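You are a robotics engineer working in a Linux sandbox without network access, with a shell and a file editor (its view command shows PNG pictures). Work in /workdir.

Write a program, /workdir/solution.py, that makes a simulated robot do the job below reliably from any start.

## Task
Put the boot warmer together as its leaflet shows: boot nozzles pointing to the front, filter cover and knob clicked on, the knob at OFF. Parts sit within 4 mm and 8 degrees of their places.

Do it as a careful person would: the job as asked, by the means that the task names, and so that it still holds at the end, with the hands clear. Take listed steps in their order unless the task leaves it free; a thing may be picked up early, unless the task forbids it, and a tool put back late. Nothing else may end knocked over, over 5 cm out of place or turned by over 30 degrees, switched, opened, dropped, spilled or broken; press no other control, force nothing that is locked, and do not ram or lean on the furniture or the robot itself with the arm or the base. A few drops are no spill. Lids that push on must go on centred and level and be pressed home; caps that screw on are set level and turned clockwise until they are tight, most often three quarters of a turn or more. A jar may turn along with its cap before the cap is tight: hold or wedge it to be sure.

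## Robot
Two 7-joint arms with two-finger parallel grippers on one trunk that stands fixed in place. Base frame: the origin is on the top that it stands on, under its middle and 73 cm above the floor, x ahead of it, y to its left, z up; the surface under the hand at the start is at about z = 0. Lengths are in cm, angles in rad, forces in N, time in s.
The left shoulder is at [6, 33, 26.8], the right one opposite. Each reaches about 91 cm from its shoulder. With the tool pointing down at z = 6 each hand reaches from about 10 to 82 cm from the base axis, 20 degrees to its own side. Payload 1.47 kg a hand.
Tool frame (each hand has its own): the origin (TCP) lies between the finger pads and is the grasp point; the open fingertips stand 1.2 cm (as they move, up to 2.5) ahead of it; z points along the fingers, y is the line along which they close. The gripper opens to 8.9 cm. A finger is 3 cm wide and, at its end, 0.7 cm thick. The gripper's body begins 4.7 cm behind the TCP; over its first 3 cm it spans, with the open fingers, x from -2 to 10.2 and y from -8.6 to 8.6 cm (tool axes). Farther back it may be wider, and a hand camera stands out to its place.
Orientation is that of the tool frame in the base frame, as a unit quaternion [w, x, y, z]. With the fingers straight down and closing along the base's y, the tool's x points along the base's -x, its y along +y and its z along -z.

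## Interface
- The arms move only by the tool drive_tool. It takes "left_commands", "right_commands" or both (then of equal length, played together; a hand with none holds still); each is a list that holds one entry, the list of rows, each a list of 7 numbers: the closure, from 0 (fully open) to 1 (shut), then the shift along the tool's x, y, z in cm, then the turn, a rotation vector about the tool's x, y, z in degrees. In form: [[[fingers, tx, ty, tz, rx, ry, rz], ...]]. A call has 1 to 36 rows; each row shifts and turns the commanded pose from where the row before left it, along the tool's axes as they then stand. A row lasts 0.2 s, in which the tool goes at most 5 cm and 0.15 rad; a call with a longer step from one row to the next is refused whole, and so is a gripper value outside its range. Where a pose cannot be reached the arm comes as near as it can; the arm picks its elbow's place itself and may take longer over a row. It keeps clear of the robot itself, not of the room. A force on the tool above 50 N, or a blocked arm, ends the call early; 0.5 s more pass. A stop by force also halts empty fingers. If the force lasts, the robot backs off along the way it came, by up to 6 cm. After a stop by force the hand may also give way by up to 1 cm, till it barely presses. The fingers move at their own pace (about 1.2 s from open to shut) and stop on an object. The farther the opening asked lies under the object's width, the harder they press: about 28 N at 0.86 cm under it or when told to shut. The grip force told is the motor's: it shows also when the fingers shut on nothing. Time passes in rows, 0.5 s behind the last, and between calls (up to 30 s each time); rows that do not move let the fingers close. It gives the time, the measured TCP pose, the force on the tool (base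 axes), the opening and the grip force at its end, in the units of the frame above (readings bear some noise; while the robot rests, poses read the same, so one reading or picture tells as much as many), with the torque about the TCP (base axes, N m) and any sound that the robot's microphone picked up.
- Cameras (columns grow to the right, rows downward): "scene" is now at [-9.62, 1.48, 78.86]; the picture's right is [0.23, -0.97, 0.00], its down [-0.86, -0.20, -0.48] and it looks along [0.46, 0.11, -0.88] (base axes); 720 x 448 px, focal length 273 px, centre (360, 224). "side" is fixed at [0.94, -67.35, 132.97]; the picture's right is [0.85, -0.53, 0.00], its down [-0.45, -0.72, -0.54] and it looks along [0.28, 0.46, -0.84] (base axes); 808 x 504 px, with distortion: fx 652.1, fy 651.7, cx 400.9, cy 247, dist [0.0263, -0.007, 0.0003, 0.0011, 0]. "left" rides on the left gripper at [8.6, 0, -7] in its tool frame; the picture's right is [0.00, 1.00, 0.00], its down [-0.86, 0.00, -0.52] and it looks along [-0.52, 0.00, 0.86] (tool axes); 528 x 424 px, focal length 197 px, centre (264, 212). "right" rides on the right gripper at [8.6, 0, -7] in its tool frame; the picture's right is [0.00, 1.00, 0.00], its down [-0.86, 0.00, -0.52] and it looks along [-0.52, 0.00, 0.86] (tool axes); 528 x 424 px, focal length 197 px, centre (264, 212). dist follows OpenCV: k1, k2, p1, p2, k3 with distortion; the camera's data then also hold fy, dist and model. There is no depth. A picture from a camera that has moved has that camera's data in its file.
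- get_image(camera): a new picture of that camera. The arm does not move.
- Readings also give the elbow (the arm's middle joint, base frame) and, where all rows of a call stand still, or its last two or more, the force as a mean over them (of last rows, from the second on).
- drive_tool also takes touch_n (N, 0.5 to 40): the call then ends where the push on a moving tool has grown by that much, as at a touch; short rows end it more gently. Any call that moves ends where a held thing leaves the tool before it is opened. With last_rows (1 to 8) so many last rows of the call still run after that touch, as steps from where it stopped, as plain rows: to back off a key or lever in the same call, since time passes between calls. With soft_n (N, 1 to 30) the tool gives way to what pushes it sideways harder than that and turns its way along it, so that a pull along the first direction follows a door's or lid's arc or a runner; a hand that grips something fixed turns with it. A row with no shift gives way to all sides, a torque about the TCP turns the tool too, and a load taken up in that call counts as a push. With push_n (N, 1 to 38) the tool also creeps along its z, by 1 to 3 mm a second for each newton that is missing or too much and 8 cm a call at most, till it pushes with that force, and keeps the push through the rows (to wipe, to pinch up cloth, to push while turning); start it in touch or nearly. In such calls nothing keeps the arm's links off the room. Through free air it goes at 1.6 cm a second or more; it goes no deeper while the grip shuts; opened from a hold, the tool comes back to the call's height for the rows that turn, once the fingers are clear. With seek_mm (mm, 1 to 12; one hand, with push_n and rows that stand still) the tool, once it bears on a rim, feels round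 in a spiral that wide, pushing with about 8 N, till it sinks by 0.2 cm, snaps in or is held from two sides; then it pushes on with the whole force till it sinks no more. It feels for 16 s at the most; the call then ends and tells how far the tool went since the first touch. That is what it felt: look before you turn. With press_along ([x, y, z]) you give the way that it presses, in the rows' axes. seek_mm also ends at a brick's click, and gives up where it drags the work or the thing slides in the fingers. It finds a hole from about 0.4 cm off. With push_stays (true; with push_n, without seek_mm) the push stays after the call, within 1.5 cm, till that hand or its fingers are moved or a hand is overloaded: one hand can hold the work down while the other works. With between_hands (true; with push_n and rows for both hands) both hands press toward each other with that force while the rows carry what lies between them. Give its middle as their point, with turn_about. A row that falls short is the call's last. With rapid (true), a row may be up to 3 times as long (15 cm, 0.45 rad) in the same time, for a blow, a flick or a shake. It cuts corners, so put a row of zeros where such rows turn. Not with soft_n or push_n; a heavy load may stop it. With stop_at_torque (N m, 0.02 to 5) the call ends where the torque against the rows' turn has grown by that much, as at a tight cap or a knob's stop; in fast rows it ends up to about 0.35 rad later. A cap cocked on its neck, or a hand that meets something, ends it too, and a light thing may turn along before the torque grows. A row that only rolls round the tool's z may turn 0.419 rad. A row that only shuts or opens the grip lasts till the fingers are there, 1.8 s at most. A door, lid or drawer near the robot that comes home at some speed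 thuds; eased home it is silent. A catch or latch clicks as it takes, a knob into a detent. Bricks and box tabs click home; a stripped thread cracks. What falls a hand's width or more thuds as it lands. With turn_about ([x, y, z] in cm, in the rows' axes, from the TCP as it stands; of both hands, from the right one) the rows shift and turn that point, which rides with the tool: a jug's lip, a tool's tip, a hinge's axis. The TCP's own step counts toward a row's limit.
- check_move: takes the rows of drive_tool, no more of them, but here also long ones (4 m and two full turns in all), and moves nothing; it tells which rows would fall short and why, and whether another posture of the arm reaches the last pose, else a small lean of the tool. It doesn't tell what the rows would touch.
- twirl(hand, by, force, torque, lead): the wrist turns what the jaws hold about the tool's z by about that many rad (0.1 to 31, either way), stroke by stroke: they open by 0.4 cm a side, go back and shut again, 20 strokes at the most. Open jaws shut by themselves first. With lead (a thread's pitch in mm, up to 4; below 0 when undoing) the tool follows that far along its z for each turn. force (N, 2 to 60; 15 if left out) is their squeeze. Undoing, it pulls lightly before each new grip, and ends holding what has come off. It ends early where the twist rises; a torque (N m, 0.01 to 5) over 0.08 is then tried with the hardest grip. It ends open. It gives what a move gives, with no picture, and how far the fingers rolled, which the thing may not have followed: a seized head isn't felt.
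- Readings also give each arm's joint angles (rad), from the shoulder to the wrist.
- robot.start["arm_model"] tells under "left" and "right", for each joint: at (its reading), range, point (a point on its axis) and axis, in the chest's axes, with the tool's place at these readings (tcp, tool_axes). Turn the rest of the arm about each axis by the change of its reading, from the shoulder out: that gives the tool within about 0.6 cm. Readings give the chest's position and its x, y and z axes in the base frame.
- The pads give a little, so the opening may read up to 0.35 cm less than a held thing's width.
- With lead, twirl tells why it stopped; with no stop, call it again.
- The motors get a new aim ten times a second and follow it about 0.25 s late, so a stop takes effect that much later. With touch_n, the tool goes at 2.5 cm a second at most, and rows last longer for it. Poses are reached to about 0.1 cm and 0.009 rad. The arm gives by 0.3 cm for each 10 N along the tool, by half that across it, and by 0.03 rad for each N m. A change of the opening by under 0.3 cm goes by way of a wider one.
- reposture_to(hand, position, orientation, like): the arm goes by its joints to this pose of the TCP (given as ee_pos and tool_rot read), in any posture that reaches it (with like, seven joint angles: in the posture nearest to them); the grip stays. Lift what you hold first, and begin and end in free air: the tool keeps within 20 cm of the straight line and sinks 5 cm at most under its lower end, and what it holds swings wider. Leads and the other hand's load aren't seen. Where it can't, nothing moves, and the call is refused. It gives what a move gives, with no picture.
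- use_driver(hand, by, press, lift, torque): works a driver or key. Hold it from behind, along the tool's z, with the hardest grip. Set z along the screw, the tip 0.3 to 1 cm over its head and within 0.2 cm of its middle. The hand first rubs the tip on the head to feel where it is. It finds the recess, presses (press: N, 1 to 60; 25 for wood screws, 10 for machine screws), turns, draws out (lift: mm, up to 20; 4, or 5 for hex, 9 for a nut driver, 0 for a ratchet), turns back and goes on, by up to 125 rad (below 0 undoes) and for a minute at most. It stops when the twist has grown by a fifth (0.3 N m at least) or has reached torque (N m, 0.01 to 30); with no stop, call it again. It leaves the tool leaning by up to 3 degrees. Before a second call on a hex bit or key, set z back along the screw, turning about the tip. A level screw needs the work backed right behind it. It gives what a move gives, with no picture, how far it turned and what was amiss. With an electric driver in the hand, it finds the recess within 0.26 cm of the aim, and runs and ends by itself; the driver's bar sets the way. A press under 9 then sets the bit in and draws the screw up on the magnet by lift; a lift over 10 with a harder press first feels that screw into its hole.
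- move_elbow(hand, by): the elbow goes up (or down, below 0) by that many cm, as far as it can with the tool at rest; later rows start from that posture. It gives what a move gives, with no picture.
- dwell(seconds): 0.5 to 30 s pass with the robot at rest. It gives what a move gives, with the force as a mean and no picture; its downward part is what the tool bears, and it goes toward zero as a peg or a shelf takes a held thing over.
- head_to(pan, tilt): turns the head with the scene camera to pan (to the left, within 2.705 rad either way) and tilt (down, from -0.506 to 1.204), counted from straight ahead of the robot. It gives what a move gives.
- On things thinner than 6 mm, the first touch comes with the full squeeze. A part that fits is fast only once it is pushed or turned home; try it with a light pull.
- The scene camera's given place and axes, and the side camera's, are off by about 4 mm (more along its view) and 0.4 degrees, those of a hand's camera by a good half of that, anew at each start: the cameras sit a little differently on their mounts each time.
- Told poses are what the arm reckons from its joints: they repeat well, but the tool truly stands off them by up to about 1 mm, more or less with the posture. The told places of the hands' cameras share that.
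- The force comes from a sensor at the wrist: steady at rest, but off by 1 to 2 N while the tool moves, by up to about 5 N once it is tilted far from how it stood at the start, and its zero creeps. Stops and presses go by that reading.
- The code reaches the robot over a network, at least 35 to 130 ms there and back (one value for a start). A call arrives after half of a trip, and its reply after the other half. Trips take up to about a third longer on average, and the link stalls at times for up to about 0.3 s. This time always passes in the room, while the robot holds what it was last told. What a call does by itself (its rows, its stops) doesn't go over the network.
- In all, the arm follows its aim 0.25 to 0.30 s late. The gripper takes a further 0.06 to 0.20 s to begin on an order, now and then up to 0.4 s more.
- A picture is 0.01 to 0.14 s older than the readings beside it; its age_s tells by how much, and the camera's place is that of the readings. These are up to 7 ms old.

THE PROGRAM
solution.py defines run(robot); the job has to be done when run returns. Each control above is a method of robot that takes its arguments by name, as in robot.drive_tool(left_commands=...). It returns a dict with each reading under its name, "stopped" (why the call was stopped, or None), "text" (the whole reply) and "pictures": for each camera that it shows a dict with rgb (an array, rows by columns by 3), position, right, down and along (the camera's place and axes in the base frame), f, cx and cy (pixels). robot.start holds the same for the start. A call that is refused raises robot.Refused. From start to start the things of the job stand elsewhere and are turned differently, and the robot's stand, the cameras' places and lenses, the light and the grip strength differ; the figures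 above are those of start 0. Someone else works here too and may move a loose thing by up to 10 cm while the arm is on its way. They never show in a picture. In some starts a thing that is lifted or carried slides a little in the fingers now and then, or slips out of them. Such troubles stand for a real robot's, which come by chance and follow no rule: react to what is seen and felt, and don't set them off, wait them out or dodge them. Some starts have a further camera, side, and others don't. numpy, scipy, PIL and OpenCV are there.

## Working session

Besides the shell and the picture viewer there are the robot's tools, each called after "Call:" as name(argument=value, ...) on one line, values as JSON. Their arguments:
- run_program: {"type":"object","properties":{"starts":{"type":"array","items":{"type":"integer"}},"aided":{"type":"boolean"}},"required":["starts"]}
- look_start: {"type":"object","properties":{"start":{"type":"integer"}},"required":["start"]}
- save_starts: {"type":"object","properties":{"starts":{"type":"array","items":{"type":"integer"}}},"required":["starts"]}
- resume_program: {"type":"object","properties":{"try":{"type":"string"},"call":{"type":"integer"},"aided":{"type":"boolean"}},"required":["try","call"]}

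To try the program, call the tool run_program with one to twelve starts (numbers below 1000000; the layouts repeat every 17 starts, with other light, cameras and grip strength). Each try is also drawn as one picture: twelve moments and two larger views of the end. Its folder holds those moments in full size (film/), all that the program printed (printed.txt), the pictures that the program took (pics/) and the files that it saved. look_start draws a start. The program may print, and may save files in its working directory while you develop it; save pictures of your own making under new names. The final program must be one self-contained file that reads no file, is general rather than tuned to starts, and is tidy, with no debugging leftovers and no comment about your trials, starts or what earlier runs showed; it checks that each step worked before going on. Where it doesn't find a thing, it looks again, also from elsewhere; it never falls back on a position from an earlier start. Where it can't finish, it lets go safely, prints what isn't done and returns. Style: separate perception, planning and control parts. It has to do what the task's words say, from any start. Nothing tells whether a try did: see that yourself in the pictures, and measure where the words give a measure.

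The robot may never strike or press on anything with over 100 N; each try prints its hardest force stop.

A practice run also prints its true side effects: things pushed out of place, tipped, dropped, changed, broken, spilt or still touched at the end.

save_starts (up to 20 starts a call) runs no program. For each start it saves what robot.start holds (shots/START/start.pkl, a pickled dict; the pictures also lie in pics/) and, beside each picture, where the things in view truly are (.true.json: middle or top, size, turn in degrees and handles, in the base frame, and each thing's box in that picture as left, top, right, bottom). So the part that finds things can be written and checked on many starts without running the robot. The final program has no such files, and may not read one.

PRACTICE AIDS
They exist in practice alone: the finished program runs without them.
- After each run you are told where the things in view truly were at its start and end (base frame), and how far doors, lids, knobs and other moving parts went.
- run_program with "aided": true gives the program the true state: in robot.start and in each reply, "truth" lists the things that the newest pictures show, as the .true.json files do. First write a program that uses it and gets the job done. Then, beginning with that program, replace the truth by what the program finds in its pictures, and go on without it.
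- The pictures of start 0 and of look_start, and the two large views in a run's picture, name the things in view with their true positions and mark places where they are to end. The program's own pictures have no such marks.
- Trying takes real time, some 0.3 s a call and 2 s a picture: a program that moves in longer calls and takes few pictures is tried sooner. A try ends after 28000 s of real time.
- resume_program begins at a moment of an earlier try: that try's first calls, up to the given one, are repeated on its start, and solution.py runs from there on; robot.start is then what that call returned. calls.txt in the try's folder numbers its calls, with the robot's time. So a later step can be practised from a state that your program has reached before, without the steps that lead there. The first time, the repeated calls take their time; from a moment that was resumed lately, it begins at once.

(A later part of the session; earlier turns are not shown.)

```bash
cd /workdir; ls; wc -l src/*.py; cat src/s20_perception.py
```

```text
build.sh
data
dev
pics
runs
shots
showtruth.py
showtruth2.py
solution.py
src
start0
   258 src/s00_geometry.py
   238 src/s10_models.py
   100 src/s15_arm.py
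   743 src/s20_perception.py
   516 src/s30_planning.py
   159 src/s40_control.py
   512 src/s50_task.py
  2526 total


# ======================================================================================
# Perception: colours, outlines, and the search for things in the hand cameras' pictures
# ======================================================================================

# Colours against the table's: the ranges of tint, warmth and brightness (all logarithms), and how they fade out.
PALETTE = {
    "table": ((-0.03, 0.005, 0.012), (-0.025, 0.015, 0.02), (-1.5, 0.3, 0.2)),
    "wood": ((0.085, 0.17, 0.03), (0.22, 0.46, 0.045), (-1.6, 0.3, 0.2)),
    "dark": ((0.045, 0.07, 0.016), (-0.07, 0.06, 0.04), (-4.0, -0.65, 0.1)),
    "grey": ((0.045, 0.08, 0.016), (-0.07, 0.08, 0.04), (-4.0, 0.12, 0.12)),
    "white": ((0.04, 0.1, 0.025), (0.0, 0.1, 0.04), (0.1, 0.9, 0.1)),
    "teal": ((-1.6, -0.35, 0.09), (0.0, 0.25, 0.08), (-3.5, -0.3, 0.2)),
    "orange": ((0.38, 0.7, 0.06), (0.35, 1.1, 0.12), (-2.5, 0.1, 0.2)),
}
PART_COLOURS = ("grey", "white", "teal", "orange")


def shades(rgb):
    """Tint, warmth and brightness."""
    red, green, blue = np.moveaxis(np.log(rgb + 4.0), -1, 0)
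    return np.stack([red - green + 0.4 * (blue - green), green - blue, (red + green + blue) / 3], -1)


@dataclass(eq=False)
class Camera:
    """What has been learnt about a hand's camera: how it sits on its mount, and how the table looks to it."""
    correction: np.ndarray = field(default_factory=pose)
    table: np.ndarray = None


class View:
    """A picture from a hand's camera. The robot's boxes say what of the robot was in the way."""

    def __init__(self, picture, camera, tool, robot):
        axes = np.array([picture["right"], picture["down"], picture["along"]]).T
        self.told = pose(Rotation.from_matrix(axes).as_matrix(), picture["position"])
        self.camera, self.tool, self.robot = camera, tool, robot
        self.rgb, self.focal = picture["rgb"], picture["f"]
        self.centre = np.array([picture["cx"], picture["cy"]]) - 0.5
        self.size = np.array(self.rgb.shape[1::-1])

    @property
    def pose(self):
        return self.told @ self.camera.correction

    @property
    def eye(self):
        return self.pose[:3, 3]

    def project(self, points):
        """Pixels and depths."""
        local = apply(inverse(self.pose), points)
        return local[..., :2] / np.maximum(local[..., 2:], 0.1) * self.focal + self.centre, local[..., 2]

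    def frames(self, pixels, depth):
        return (depth > 1) & ((pixels > 3) & (pixels < self.size - 4)).all(-1)

    def sees(self, points, blockers=Boxes()):
        seen = self.frames(*self.project(points))
        seen[seen] = ~(self.robot + blockers).hide(self.eye, points[seen])
        return seen

    def read(self, image, points):
        """An image's values where the points show."""
        column, row = np.moveaxis(np.clip(self.project(points)[0].round(), 0, self.size - 1).astype(int), -1, 0)
        return image[row, column]

    def smooth(self, sigma):
        return cv2.GaussianBlur(self.rgb.astype(np.float32), (0, 0), sigma)

    @cached_property
    def sharp(self):
        return self.smooth(0.6)

    @cached_property
    def likenesses(self):
        """How well each pixel matches each colour, from 0 to 255."""
        image = self.smooth(0.9)
        channels = cv2.split(shades(image) - self.camera.table.astype(np.float32))
        grain, images = (1.0 / (image[..., 1] + 4)) ** 2, {}
        for name, ranges in PALETTE.items():
            off = sum((values - np.clip(values, low, high)) ** 2 / (fade ** 2 + grain)
                      for values, (low, high, fade) in zip(channels, ranges))
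            images[name] = (255 * np.exp(-off / 2)).astype(np.uint8)
        return images

    @cached_property
    def shares(self):
        """How likely each pixel is to show each colour rather than another, from 0 to 255."""
        names = ("table", "wood", *PART_COLOURS)
        total = sum(self.likeness(name) for name in names) + 0.02
        return {name: (self.likenesses[name] / total).astype(np.uint8) for name in names}

    def likeness(self, colour):
        return self.likenesses[colour] * np.float32(1 / 255)

    def share(self, *colours):
        return sum(self.shares[name] * np.float32(1 / 255) for name in colours)


def ground_grid(x_range, y_range, step, z=0.0):
    x, y = np.meshgrid(np.arange(*x_range, step), np.arange(*y_range, step), indexing="ij")
    return np.stack([x, y, np.full(x.shape, float(z))], -1)


def learn_table_colour(camera, views):
    """Takes the table's colour from the ground right before the robot."""
    points = ground_grid((9, 21), (-40, 40), 0.7).reshape(-1, 3)
    samples = np.concatenate([shades(view.read(view.smooth(1.5), points[view.sees(points, COLUMNS + MAST)]))
                              for view in views if view.camera is camera])
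    middle = np.median(samples, 0)
    for width in (0.06, 0.03, 0.02):
        plain = samples[np.linalg.norm(samples[:, :2] - middle[:2], axis=1) < width]
        middle = np.median(plain, 0)
    camera.table = np.r_[middle[:2], np.percentile(plain[:, 2], 60)]


def mosaic(views, points, image_of, blockers=Boxes()):
    """The mean of some image over the views that see each point, and how many do."""
    flat = points.reshape(-1, 3)
    total, count = np.zeros(len(flat)), np.zeros(len(flat))
    for view in views:
        seen = view.sees(flat, blockers)
        total[seen] += view.read(image_of(view), flat[seen])
        count += seen
    return (total / np.maximum(count, 1)).reshape(points.shape[:-1]), count.reshape(points.shape[:-1])


# ---- Outlines ----------------------------------------------------------------------

RIM, CREASE, MARK = range(3)
SURE = 0.33  # a fit of this quality is taken for the thing itself
FAIR = 0.26  # this will do for a thing that is expected there
LIKELY = 0.2  # and this for one that has just been seen there


def outline(shape, T, view, blockers):
    """The visible points on a shape's lines, with their pixels, outward normals and type of line."""
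    eye = apply(inverse(T), view.eye)
    facing = np.einsum("ekj,ej->ek", shape.edge_normals, eye - shape.edges[:, 0]) > 0
    rim = facing[:, 0] != facing[:, 1]
    drawn = rim | (shape.is_crease & facing[:, 0])
    marked = np.einsum("ij,ij->i", shape.mark_normals, unit(eye - shape.marks[:, 0])) > 0.25
    lines = np.concatenate([np.where(facing[:, 0, None, None], shape.edges, shape.edges[:, ::-1])[drawn],
                            shape.marks[marked]])
    types = np.r_[np.where(rim[drawn], RIM, CREASE), np.full(marked.sum(), MARK)]
    ends, depth = view.project(apply(T, lines))
    run = ends[:, 1] - ends[:, 0]
    length = np.linalg.norm(run, axis=1)
    counts = np.where((length > 1.5) & (depth.max(1) > 1), np.clip(length / 3, 1, 80), 0).astype(int)
    line = np.repeat(np.arange(len(lines)), counts)
    along = (np.arange(len(line)) - np.repeat(np.cumsum(counts) - counts, counts) + 0.5) / counts[line]
    points = lines[line, 0] + along[:, None] * (lines[line, 1] - lines[line, 0])
    keep = view.sees(apply(T, points), blockers) & ~shape.hides(eye, points)
    line, points = line[keep], apply(T, points[keep])
    pixels = view.project(points)[0]
    tangents = unit(view.project(points + 0.1 * unit(lines[line, 1] - lines[line, 0]) @ T[:3, :3].T)[0] - pixels)
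    return points, pixels, tangents @ np.array([[0, 1], [-1, 0]]), types[line]


def sample(image, pixels):
    return cv2.remap(image, pixels.astype(np.float32), None, cv2.INTER_LINEAR, borderMode=cv2.BORDER_REPLICATE)


class Tracer:
    """Looks for a shape's lines in one view."""

    def __init__(self, shape, view, blockers, colour=None):
        self.shape, self.view, self.blockers, self.colour = shape, view, blockers, colour

    def measure(self, T, reach):
        """For each point on the lines: the pixels to the nearest edge, its trust, and how a twist changes that."""
        points, pixels, normals, types = outline(self.shape, T, self.view, self.blockers)
        if not len(points):
            return np.zeros(0), np.zeros(0), np.zeros((0, 6))
        steps = np.arange(-reach - 1, reach + 1.01, 0.5)
        across = pixels[:, None] + steps[:, None] * normals[:, None]
        tangents = normals[:, None, ::-1] * [1, -1]
        before, on, after = (sample(self.view.sharp, across + k * tangents) for k in (-1.2, 0, 1.2))
        profile = (before + on + after) / 3
        slope = profile[:, 2:] - profile[:, :-2]
        strength = np.where((types == MARK)[:, None], np.maximum(slope.sum(2), 0) / 1.7, np.linalg.norm(slope, axis=2))
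        skew = np.linalg.norm(after - before, axis=2)[:, 1:-1] / 2.4
        trust = strength ** 2 / (strength ** 2 + 4 * skew ** 2 + (2 + 0.03 * profile[:, 1:-1].mean(2)) ** 2)
        appeal = np.sqrt(strength) * trust * np.exp(-0.5 * (steps[1:-1] / reach) ** 2)
        if self.colour:
            mask = self.view.shares[self.colour]
            inside, outside = (sample(mask, across[:, 1:-1] + k * normals[:, None]) / 255 for k in (-1.5, 1.5))
            appeal *= np.where((types == RIM)[:, None], 0.35 + np.maximum(inside - outside, -0.25), 1)
        peak = (strength[:, 1:-1] >= strength[:, :-2]) & (strength[:, 1:-1] > strength[:, 2:])
        row, best = np.arange(len(points)), np.where(peak, appeal[:, 1:-1], -1).argmax(1) + 1
        low, top, high = (strength[row, best + k] for k in (-1, 0, 1))
        offsets = steps[best + 1] + np.clip(0.25 * (low - high) / np.minimum(low - 2 * top + high, -1e-6), -0.5, 0.5)
        depth = self.view.project(points)[1]
        lean = -((pixels - self.view.centre) * normals).sum(1)
        pull = np.c_[normals * self.view.focal, lean] / depth[:, None] @ self.view.pose[:3, :3].T
        levers = points - apply(T, self.shape.middle)
        return offsets, trust[row, best] * peak.any(1), np.c_[pull, np.cross(levers, pull)]

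    def _zoom(self, T):
        """Near the camera, the same error of the model spans more pixels."""
        return np.clip(24 / np.linalg.norm(apply(T, self.shape.middle) - self.view.eye), 1, 2)

    def equations(self, T, reach):
        reach *= self._zoom(T)
        offsets, trust, J = self.measure(T, reach)
        weights = trust / (1 + (offsets / (0.35 * reach)) ** 2) ** 2
        return (J.T * weights) @ J, J.T @ (weights * offsets)

    def support(self, T):
        """How many of the line's points lie on an edge, and how many there are."""
        zoom = self._zoom(T)
        offsets, trust, _ = self.measure(T, 1.5 * zoom)
        return (trust * np.exp(-0.5 * (offsets / (0.6 * zoom)) ** 2)).sum(), len(offsets)

    def strays(self, T):
        """How many points of the outline have something else than the shape's colour just inside."""
        _, pixels, normals, types = outline(self.shape, T, self.view, self.blockers)
        inside = (pixels - 2.5 * normals)[types == RIM]
        colours = ("grey", "white") if self.colour in ("grey", "white") else (self.colour,)
        return (1 - sample(self.view.share(*colours), inside[:, None])).sum() if len(inside) else 0


def stiffness(shifts, degrees, axes=np.eye(3)):
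    """How firmly a pose is believed, given its spreads along and about three axes."""
    frame = np.kron(np.eye(2), axes)
    return frame @ np.diag(np.r_[np.broadcast_to(shifts, 3), np.radians(np.broadcast_to(degrees, 3))] ** -2.0) @ frame.T


@dataclass
class Fit:
    pose: np.ndarray
    hits: float
    points: int
    doubt: float = 0.0

    @property
    def quality(self):
        return self.hits / (self.points + 10)

    @property
    def merit(self):
        return self.hits - 0.3 * self.points - self.doubt


def fit(tracers, guess, belief, reaches=(5, 4, 3, 2, 1.5, 1.5), believed=None):
    """The pose near a guess at which a shape's lines lie on the pictures' edges."""
    T, middle = guess, tracers[0].shape.middle
    believed = guess if believed is None else believed
    for reach in reaches:
        A, b = (sum(terms) for terms in zip(*(tracer.equations(T, reach) for tracer in tracers)))
        twist = np.linalg.solve(A + belief, b + belief @ twist_between(T, believed, middle))
        T = nudge(T, twist, apply(T, middle))
    return Fit(T, *np.sum([tracer.support(T) for tracer in tracers], 0))


def calibrate(camera, views, base):
    """Sets how a camera sits on its mount so that its views agree on the base. Gives the base's fit."""
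    camera.correction = pose()
    tracers = [Tracer(BASE, view, Boxes(), "grey") for view in views]
    sightings = {}
    for tracer in tracers:
        found = max((fit([tracer], base @ shift(x, y), stiffness((1, 1, 0.3), (0.3, 0.3, 2)))
                     for x, y in itertools.product((-0.7, 0, 0.7), repeat=2)), key=lambda found: found.merit)
        if found.quality > 1.5 * SURE:
            sightings[tracer] = inverse(tracer.view.pose) @ found.pose
    if len(sightings) < 3:
        return Fit(base, 0, 0)
    for _ in range(4):
        base = adjust(camera, sightings, base)
    return Fit(base, *np.sum([tracer.support(base) for tracer in sightings], 0))


def adjust(camera, sightings, base):
    """Moves the base and the camera together, so that the base comes to lie where each view by itself has it."""
    pivot, level = apply(base, BASE.middle), shift(*base[:2, 3], BOARD_TOP) @ turn(Z, heading(base[:3, 0]))
    A = block_diag(stiffness((5, 5, 0.03), (0.05, 0.05, 10)), stiffness(0.1, 0.12))
    b = A @ np.r_[twist_between(base, level, BASE.middle), twist_between(camera.correction, pose())]
    for tracer, sighting in sightings.items():
        R, seen = tracer.view.pose[:3, :3], tracer.view.pose @ sighting
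        M = np.c_[np.eye(6), -np.kron(np.eye(2), R)]
        M[:3, 9:] = -np.cross(R.T, pivot - tracer.view.eye).T
        A_view, b_view = tracer.equations(seen, 1.5)
        A, b = A + M.T @ A_view @ M, b + M.T @ (b_view + A_view @ twist_between(base, seen, BASE.middle))
    of_base, of_camera = np.linalg.solve(A, b).reshape(2, 6)
    camera.correction = camera.correction @ nudge(pose(), of_camera, np.zeros(3))
    return nudge(base, of_base, pivot)


# ---- The base, the board and the room ------------------------------------------------

def match_rectangle(evidence, grid, half_x, half_y):
    """Where an upright rectangle is best filled by the evidence, with little of it around."""
    step = grid[1, 0, 0] - grid[0, 0, 0]
    reach = np.hypot(half_x, half_y) + 4
    around = ground_grid((-reach // step * step, reach + step), (-reach // step * step, reach + step), step)
    best = (-np.inf, None)
    for yaw in range(-90, 90, 3):
        beyond = (np.abs(apply(turn(Z, -yaw), around)[..., :2]) - (half_x, half_y)).max(2)
        kernel = np.where(beyond < 0, 1.0, np.where(beyond < 3, -1.0, 0.0))
< truncated lines 323-505 >
... known = np.zeros_like(table)
        anything = np.maximum.reduce([table, wood, grey, white])
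        for k, likeness in enumerate((table, wood, dark, anything, anything)):
            there = cv2.dilate((depths.argmin(0) == k).reshape(row.shape).astype(np.uint8), np.ones((2, 2), np.uint8))
            known = np.maximum(known, likeness * cv2.resize(there, tuple(view.size), interpolation=cv2.INTER_NEAREST))
        own = np.stack([grey, np.maximum(white, 0.4 * grey), view.likeness("teal"), view.likeness("orange")], -1)
        evidence = (own - known[..., None]) / (np.maximum(own.max(2), known) + 0.05)[..., None]
        evidence[..., 1] = np.where(known > 0.5 * grey, evidence[..., 1], np.maximum(evidence[..., 1], 0))
        depth = cv2.resize(depths.min(0).reshape(row.shape), tuple(view.size), interpolation=cv2.INTER_NEAREST)
        return np.where(evidence < 0, 2 * evidence, evidence), depth

    def fill(self, kind, attitude, positions):
        """The mean vote over a part's skin, for one attitude at many positions. Tops show their colour best."""
        grid, skin = self.grids[kind.colour], apply(attitude, kind.skin)
        on_top = kind.boxes.at(attitude).distance(skin + 0.4 * Z) > 0
        weights = np.where(on_top, 1, 0.5 * (skin[:, 2] > skin[:, 2].min() + 0.5) * (kind.colour != "white"))
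        cells = np.rint((positions[:, None] + skin[weights > 0] - self.low) / self.STEP).astype(np.int32)
        votes = grid[tuple(np.clip(cells[..., k], 0, grid.shape[k] - 1) for k in range(3))]
        return votes @ weights[weights > 0] / weights.sum()

    def positions(self, colour, scene, highest):
        """The points of the ground, up to some height, over which something of that colour may be."""
        columns = self.columns.reshape(-1, 3)
        ground = scene.height(columns).reshape(*self.columns.shape[:2], 1)
        over = self.low[2] + self.STEP * np.arange(self.grids[colour].shape[2]) - ground
        votes = ndimage.uniform_filter(self.grids[colour], (3, 3, 1) if colour == "grey" else (2, 2, 1))
        peaks = np.where((over > 1) & (ground <= highest), votes, -1).max(2)
        off_table = (scene.table.distance(columns - 2 * Z) > 0) | (scene.wall.distance(columns) < 3)
        peaks[off_table.reshape(peaks.shape)] = -1
        lowest = max(min(0.3, 0.6 * peaks.max()), np.sort(peaks, None)[-min(1800, peaks.size)])
        spots = self.columns[ndimage.binary_dilation(peaks > lowest)]
        levels = [np.c_[spots[:, :2], scene.height(spots + offset)] for offset in (0 * X, 2 * X, -2 * X, 2 * Y, -2 * Y)]
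        positions = np.unique(np.concatenate(levels).round(2), axis=0)
        return positions[positions[:, 2] <= highest]

    def guesses(self, kind, attitudes, positions, solids, count):
        """The poses that the votes favour: at some places, and a few at each."""
        fills = np.array([self.fill(kind, attitude, positions) for attitude in attitudes])
        alike = (np.array(attitudes)[:, None] @ np.array(kind.symmetries))[..., :3, :3]
        chosen, tries = [], np.zeros(len(positions))
        while len(chosen) < count and fills.size and fills.max() > 0.05:
            a, p = np.unravel_index(fills.argmax(), fills.shape)
            near = np.linalg.norm(positions - positions[p], axis=1) < 2.5
            T = shift(*positions[p]) @ attitudes[a]
            if kind.boxes.clearance(T[None], solids, 1)[0] > -1.0:
                chosen.append((fills[a, p], T))
                tries[near] += 1
            else:
                near = np.linalg.norm(positions - positions[p], axis=1) < 1.3
            fills[np.ix_(np.einsum("asij,ij->as", alike, alike[a, 0]).max(1) > 2.85, near)] = -1
            fills[:, tries >= 3] = -1
        return chosen


def headings_of(kind, rest):
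    """A way of resting at each heading, leaving out those that look alike."""
    attitudes, step = [], 5 if kind.boxes.halves.max() > 6 else 10
    for yaw in range(0, 360, step):
        T = turn(Z, yaw) @ rest
        alike = (T @ np.array(kind.symmetries))[:, :3, :3]
        if not any(np.einsum("sij,ij->s", alike, known[:3, :3]).max() > 2.995 for known in attitudes):
            attitudes.append(T)
    return attitudes


def leanings_of(kind):
    """Ways of resting with one side propped up, the middle over the origin."""
    leanings = []
    for rest, axis, angle in itertools.product(kind.rests, (X, Y), (-40, -20, 20, 40)):
        T = turn(axis, angle) @ rest
        x, y, _ = apply(T, kind.shape.middle)
        leanings.append(shift(-x, -y, -apply(T, kind.shape.vertices)[:, 2].min()) @ T)
    return leanings


def tracers_for(kind, T, views, blockers, count=6):
    """Tracers in the views that show a part best."""
    points = apply(T, kind.skin[::7])
    blockers = blockers.near(points.mean(0), 40)
    worth = [view.sees(points, blockers).mean() / np.linalg.norm(view.eye - points.mean(0)) for view in views]
    return [Tracer(kind.shape, views[k], blockers, kind.colour)
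            for k in np.argsort(worth)[::-1][:count] if worth[k] > 0]


def settled(kind, T, scene):
    """The pose next to T in which a part rests flat on the ground."""
    downs = np.array([-(rest @ S)[2, :3] for rest in kind.rests for S in kind.symmetries])
    T = aligned(T, downs[(downs @ T[2, :3]).argmin()], -Z, kind.shape.middle)
    ground = scene.height(apply(T, kind.mass_centre)[None])[0]
    return shift(z=ground - apply(T, kind.shape.vertices)[:, 2].min()) @ T


def fit_loose(kind, guess, views, scene, without=None, reaches=(3, 2, 1.5)):
    """A loose part's fit. It is taken to rest flat unless the pictures speak clearly against that."""
    tracers = tracers_for(kind, guess, views, scene.solids(without).grown(-0.1))
    if not tracers:
        return Fit(guess, 0, 0)
    free = fit(tracers, guess, stiffness((1, 1, 0.5), (8, 8, 15)), reaches + (1.5,))
    flat = fit(tracers, settled(kind, free.pose, scene), stiffness((1, 1, 0.02), (0.2, 0.2, 15)), (3, 2, 1.5))
    skin = apply(free.pose, kind.skin)
    ground = scene.height(skin)
    sunk = (skin[:, 2] - np.minimum(ground, BOARD_TOP)).min() < -0.4
    free.doubt = free.points if sunk else 10 if np.ptp(ground) else 0.15 * flat.points + 15
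    return max(flat, free, key=lambda found: found.merit)


def polish(kind, T, views, scene, without=None):
    """The best fit around a pose: outlines can mislead by a wall's width, or about which end is which."""
    tracers = tracers_for(kind, T, views, scene.solids(without).grown(-0.1), 4)
    if not tracers:
        return Fit(T, 0, 0)
    middle, sizes = kind.shape.middle, np.ptp(kind.shape.vertices, axis=0)
    length = np.eye(3)[sizes.argmax()]
    changes = [shift(*d * axis) for axis in np.eye(3) for d in (-0.6, 0.6)] + [turn(X, 180), turn(Y, 180), pose()]
    changes += [shift(*d * length) for d in (-2.2, -1.3, 1.3, 2.2)] + [turn(length, a) for a in (-30, -14, 14, 30)]
    guesses = [T @ shift(*middle) @ change @ shift(*-middle) for change in changes]
    guesses.append(settled(kind, aligned(T, Z, Z, middle), scene))

    def appeal(found):
        return found.merit + 0.08 * found.points * (found.pose[2, 2] > 0.9)

    belief = stiffness((1, 1, 0.5), (8, 8, 15))
    *_, second, first = sorted((fit(tracers, guess, belief, (4, 3, 2, 1.5)) for guess in guesses), key=appeal)
    best = max((fit_loose(kind, guess, views, scene, without) for guess in (T, first.pose, second.pose)), key=appeal)
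    return oriented(kind, best, T, views, scene.solids(without))


def redness(points, views, blockers):
    """How much redder than the others each of a grid's points looks, the nearest views counting most."""
    total, weight = np.zeros(points.shape[:2]), np.full(points.shape[:2], 1e-12)
    for view in views:
        seen = view.sees(points.reshape(-1, 3), blockers).reshape(total.shape)
        if seen.mean() > 0.5:
            red, green, _ = np.moveaxis(np.log(sample(view.sharp, view.project(points)[0]) + 4), -1, 0)
            worth = seen / np.linalg.norm(view.eye - points[0, 0]) ** 3
            total, weight = total + worth * (red - green - np.median((red - green)[seen])), weight + worth
    return total / weight


def pointer_of(T, views, blockers):
    """The angle about the knob's axis at which the red bar on its top points, or None."""
    views = [view for view in views if unit(view.eye - T[:3, 3]) @ T[:3, 2] > 0.3]
    strip = ground_grid((0.4, 1.21), (-0.4, 0.41), 0.05, 1.95)
    spokes = np.array([apply(T @ turn(Z, angle), strip[:, 8]) for angle in range(0, 360, 3)])
    profile = ndimage.gaussian_filter1d(redness(spokes, views, blockers).mean(1), 2, mode="wrap")
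    if profile.max() < 0.04:
        return None
    rough = 3.0 * profile.argmax()
    red = redness(apply(T @ turn(Z, rough), strip), views, blockers)
    red = np.maximum(red - 0.35 * red.max(1).mean(), 0) + 1e-9
    ridge, weight = (red * strip[..., 1]).sum(1) / red.sum(1), red.sum(1) / red.sum(1).mean()
    line = np.c_[np.ones(len(ridge)), strip[:, 0, 0]]
    through_axis = (min(np.linalg.norm(view.eye - T[:3, 3]) for view in views) / 40) ** 2
    _, slope = np.linalg.solve((line.T * weight) @ line + np.diag([through_axis, 0]), line.T @ (weight * ridge))
    return rough + np.degrees(np.arctan(slope))


def oriented(kind, found, reference, views, blockers):
    """Settles what outlines leave open: the knob goes by its pointer, a symmetric part by the reference."""
    T = kind.nearest_twin(found.pose, reference)
    angle = pointer_of(T, views, blockers) if kind is KNOB else None
    return replace(found, pose=T if angle is None else T @ turn(Z, angle))


def find_parts(views, scene, wanted, low, high, thorough=False):
    """Searches a region for the wanted kinds of parts, adds its finds to the scene, and gives what is still wanted.

    A thorough search also takes in the top of the base, and parts that lean on something.
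    """
    votes, wanted, candidates = Votes(views, scene, low, high), list(wanted), []
    solids = scene.solids()
    tall = solids[solids.poses[:, 2, 3] > 2.5]
    for kind in dict.fromkeys(wanted):
        positions = votes.positions(kind.colour, scene, 10 if thorough else 2)
        count = 3 * wanted.count(kind) + 6
        guesses = [guess for rest in kind.rests + (leanings_of(kind) if thorough else [])
                   for guess in votes.guesses(kind, headings_of(kind, rest), positions, tall, count)]
        for _, guess in sorted(guesses, key=lambda pair: -pair[0])[:count * (6 if thorough else 3)]:
            tracers = tracers_for(kind, guess, views, solids.grown(-0.1), 4)
            if tracers:
                candidates.append((kind, fit(tracers, guess, stiffness((1, 1, 0.5), (6, 6, 15)), (4, 3, 2, 1.5))))
    for kind, found in sorted(candidates, key=lambda pair: -pair[1].merit):
        free = kind.boxes.clearance(found.pose[None], boxes_of(scene.loose) + tall, 1)[0] > -0.6
        if kind in wanted and free and found.quality > 0.22:
            found = polish(kind, found.pose, views, scene)
            if found.quality > SURE and votes.fill(kind, found.pose, np.zeros((1, 3)))[0] > 0.05:
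                scene.loose.append(Thing(kind, found.pose))
                wanted.remove(kind)
    return wanted


# ---- Keeping track ---------------------------------------------------------------------

def in_sight(thing, views, blockers):
    points = apply(thing.pose, thing.kind.skin[::5])
    return any(np.linalg.norm(view.eye - thing.middle) < 55 and view.sees(points, blockers).mean() > 0.75
               for view in views)


def missing_from(views, scene, things):
    """Which of some loose things aren't where the views should show them."""
    return [thing for thing in things if in_sight(thing, views, scene.solids(thing))
            and fit_loose(thing.kind, thing.pose, views, scene, thing).quality < FAIR]


def confirmed(thing, views, scene):
    """A loose thing's pose by some new views, or None if it isn't where it was.

    Views from one side can mislead about depth, so they overrule an inspection only if they speak clearly against it.
    """
    kind = thing.kind
    found = polish(kind, thing.pose, views, scene, thing)
    distance, angle = separation(found.pose, thing.pose, kind.shape.middle)
    change = max(distance / 0.8, angle / (25 if kind is KNOB else 10))
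    tracers = tracers_for(kind, thing.pose, views, scene.solids(thing).grown(-0.1))
    if thing.inspected and tracers and (change > 0.4 or found.quality < SURE):
        unmoved = fit(tracers, thing.pose, stiffness(0.03, 0.3), (3, 2, 1.5))
        if unmoved.quality > max(LIKELY, 0.55 * found.quality):
            return unmoved.pose
    return found.pose if found.quality > SURE and change < 1 else None


def fit_held(kind, guess, views, blockers):
    """A part between the fingers of the first view's hand: it may have slid along the pads, or turned on them."""
    tracers = [Tracer(kind.shape, view, blockers.near(guess[:3, 3], 30), kind.colour) for view in views]
    belief = stiffness((0.5, 0.15, 0.5), (2, 8, 2), views[0].tool[:3, :3])
    pads = views[0].tool @ shift(z=1.5)
    angles = (0, -12, 12) if len(views) == 1 else (0, -7, 7, -15, 15, -25, 25)
    slips = [shift(x, 0, z) @ turn(Y, angle) for x in (0, -0.6, 0.6) for z in (0, -0.6, 0.6, 1.3) for angle in angles]
    fits = [fit(tracers, pads @ slip @ inverse(pads) @ guess, belief, (5, 3, 2, 1.5, 1.5)) for slip in slips]

    def appeal(found):
        distance, angle = separation(found.pose, guess, kind.shape.middle)
        slip = (distance + angle / 12) / len(views) ** 2
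        strays = sum(tracer.strays(found.pose) for tracer in tracers)
        return found.merit - 0.6 * strays - found.points * (0.03 * slip + 0.1 * min(slip, 0.6))

    return oriented(kind, max(fits, key=appeal), guess, views, Boxes())


def fit_standing(kind, guess, views, blockers):
    """A part that has been put in its place, or nearly. One view can't tell its height well, several can."""
    tracers = [Tracer(kind.shape, view, blockers, kind.colour) for view in views]
    heights, play = ((0, 0.5, 1.0), 0.2) if len(views) > 1 else ((0,), 0.03)
    fits = [fit(tracers, shift(z=z) @ guess, stiffness((0.2, 0.2, play), 1.5), (4, 3, 2, 1.5, 1.5)) for z in heights]
    return oriented(kind, max(fits, key=lambda found: found.merit), guess, views, blockers)


def follow_base(views, scene, load=Boxes()):
    """The base where it was last seen, or a little off."""
    blockers = (boxes_of(scene.loose + scene.assembled()) + load).grown(0.15)
    tracers = [Tracer(BASE, view, blockers, "grey") for view in views]
    belief = stiffness((0.3, 0.3, 0.03), (0.05, 0.05, 1.5))
    found = fit(tracers, scene.base, belief)
    if found.quality > 0.55 or found.points < 60:
        return found
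    around = [fit(tracers, scene.base @ shift(x, y), belief) for x, y in itertools.product((-0.7, 0, 0.7), repeat=2)]
    best = max(around, key=lambda other: other.merit)
    return best if best.quality > found.quality + 0.1 else found
```

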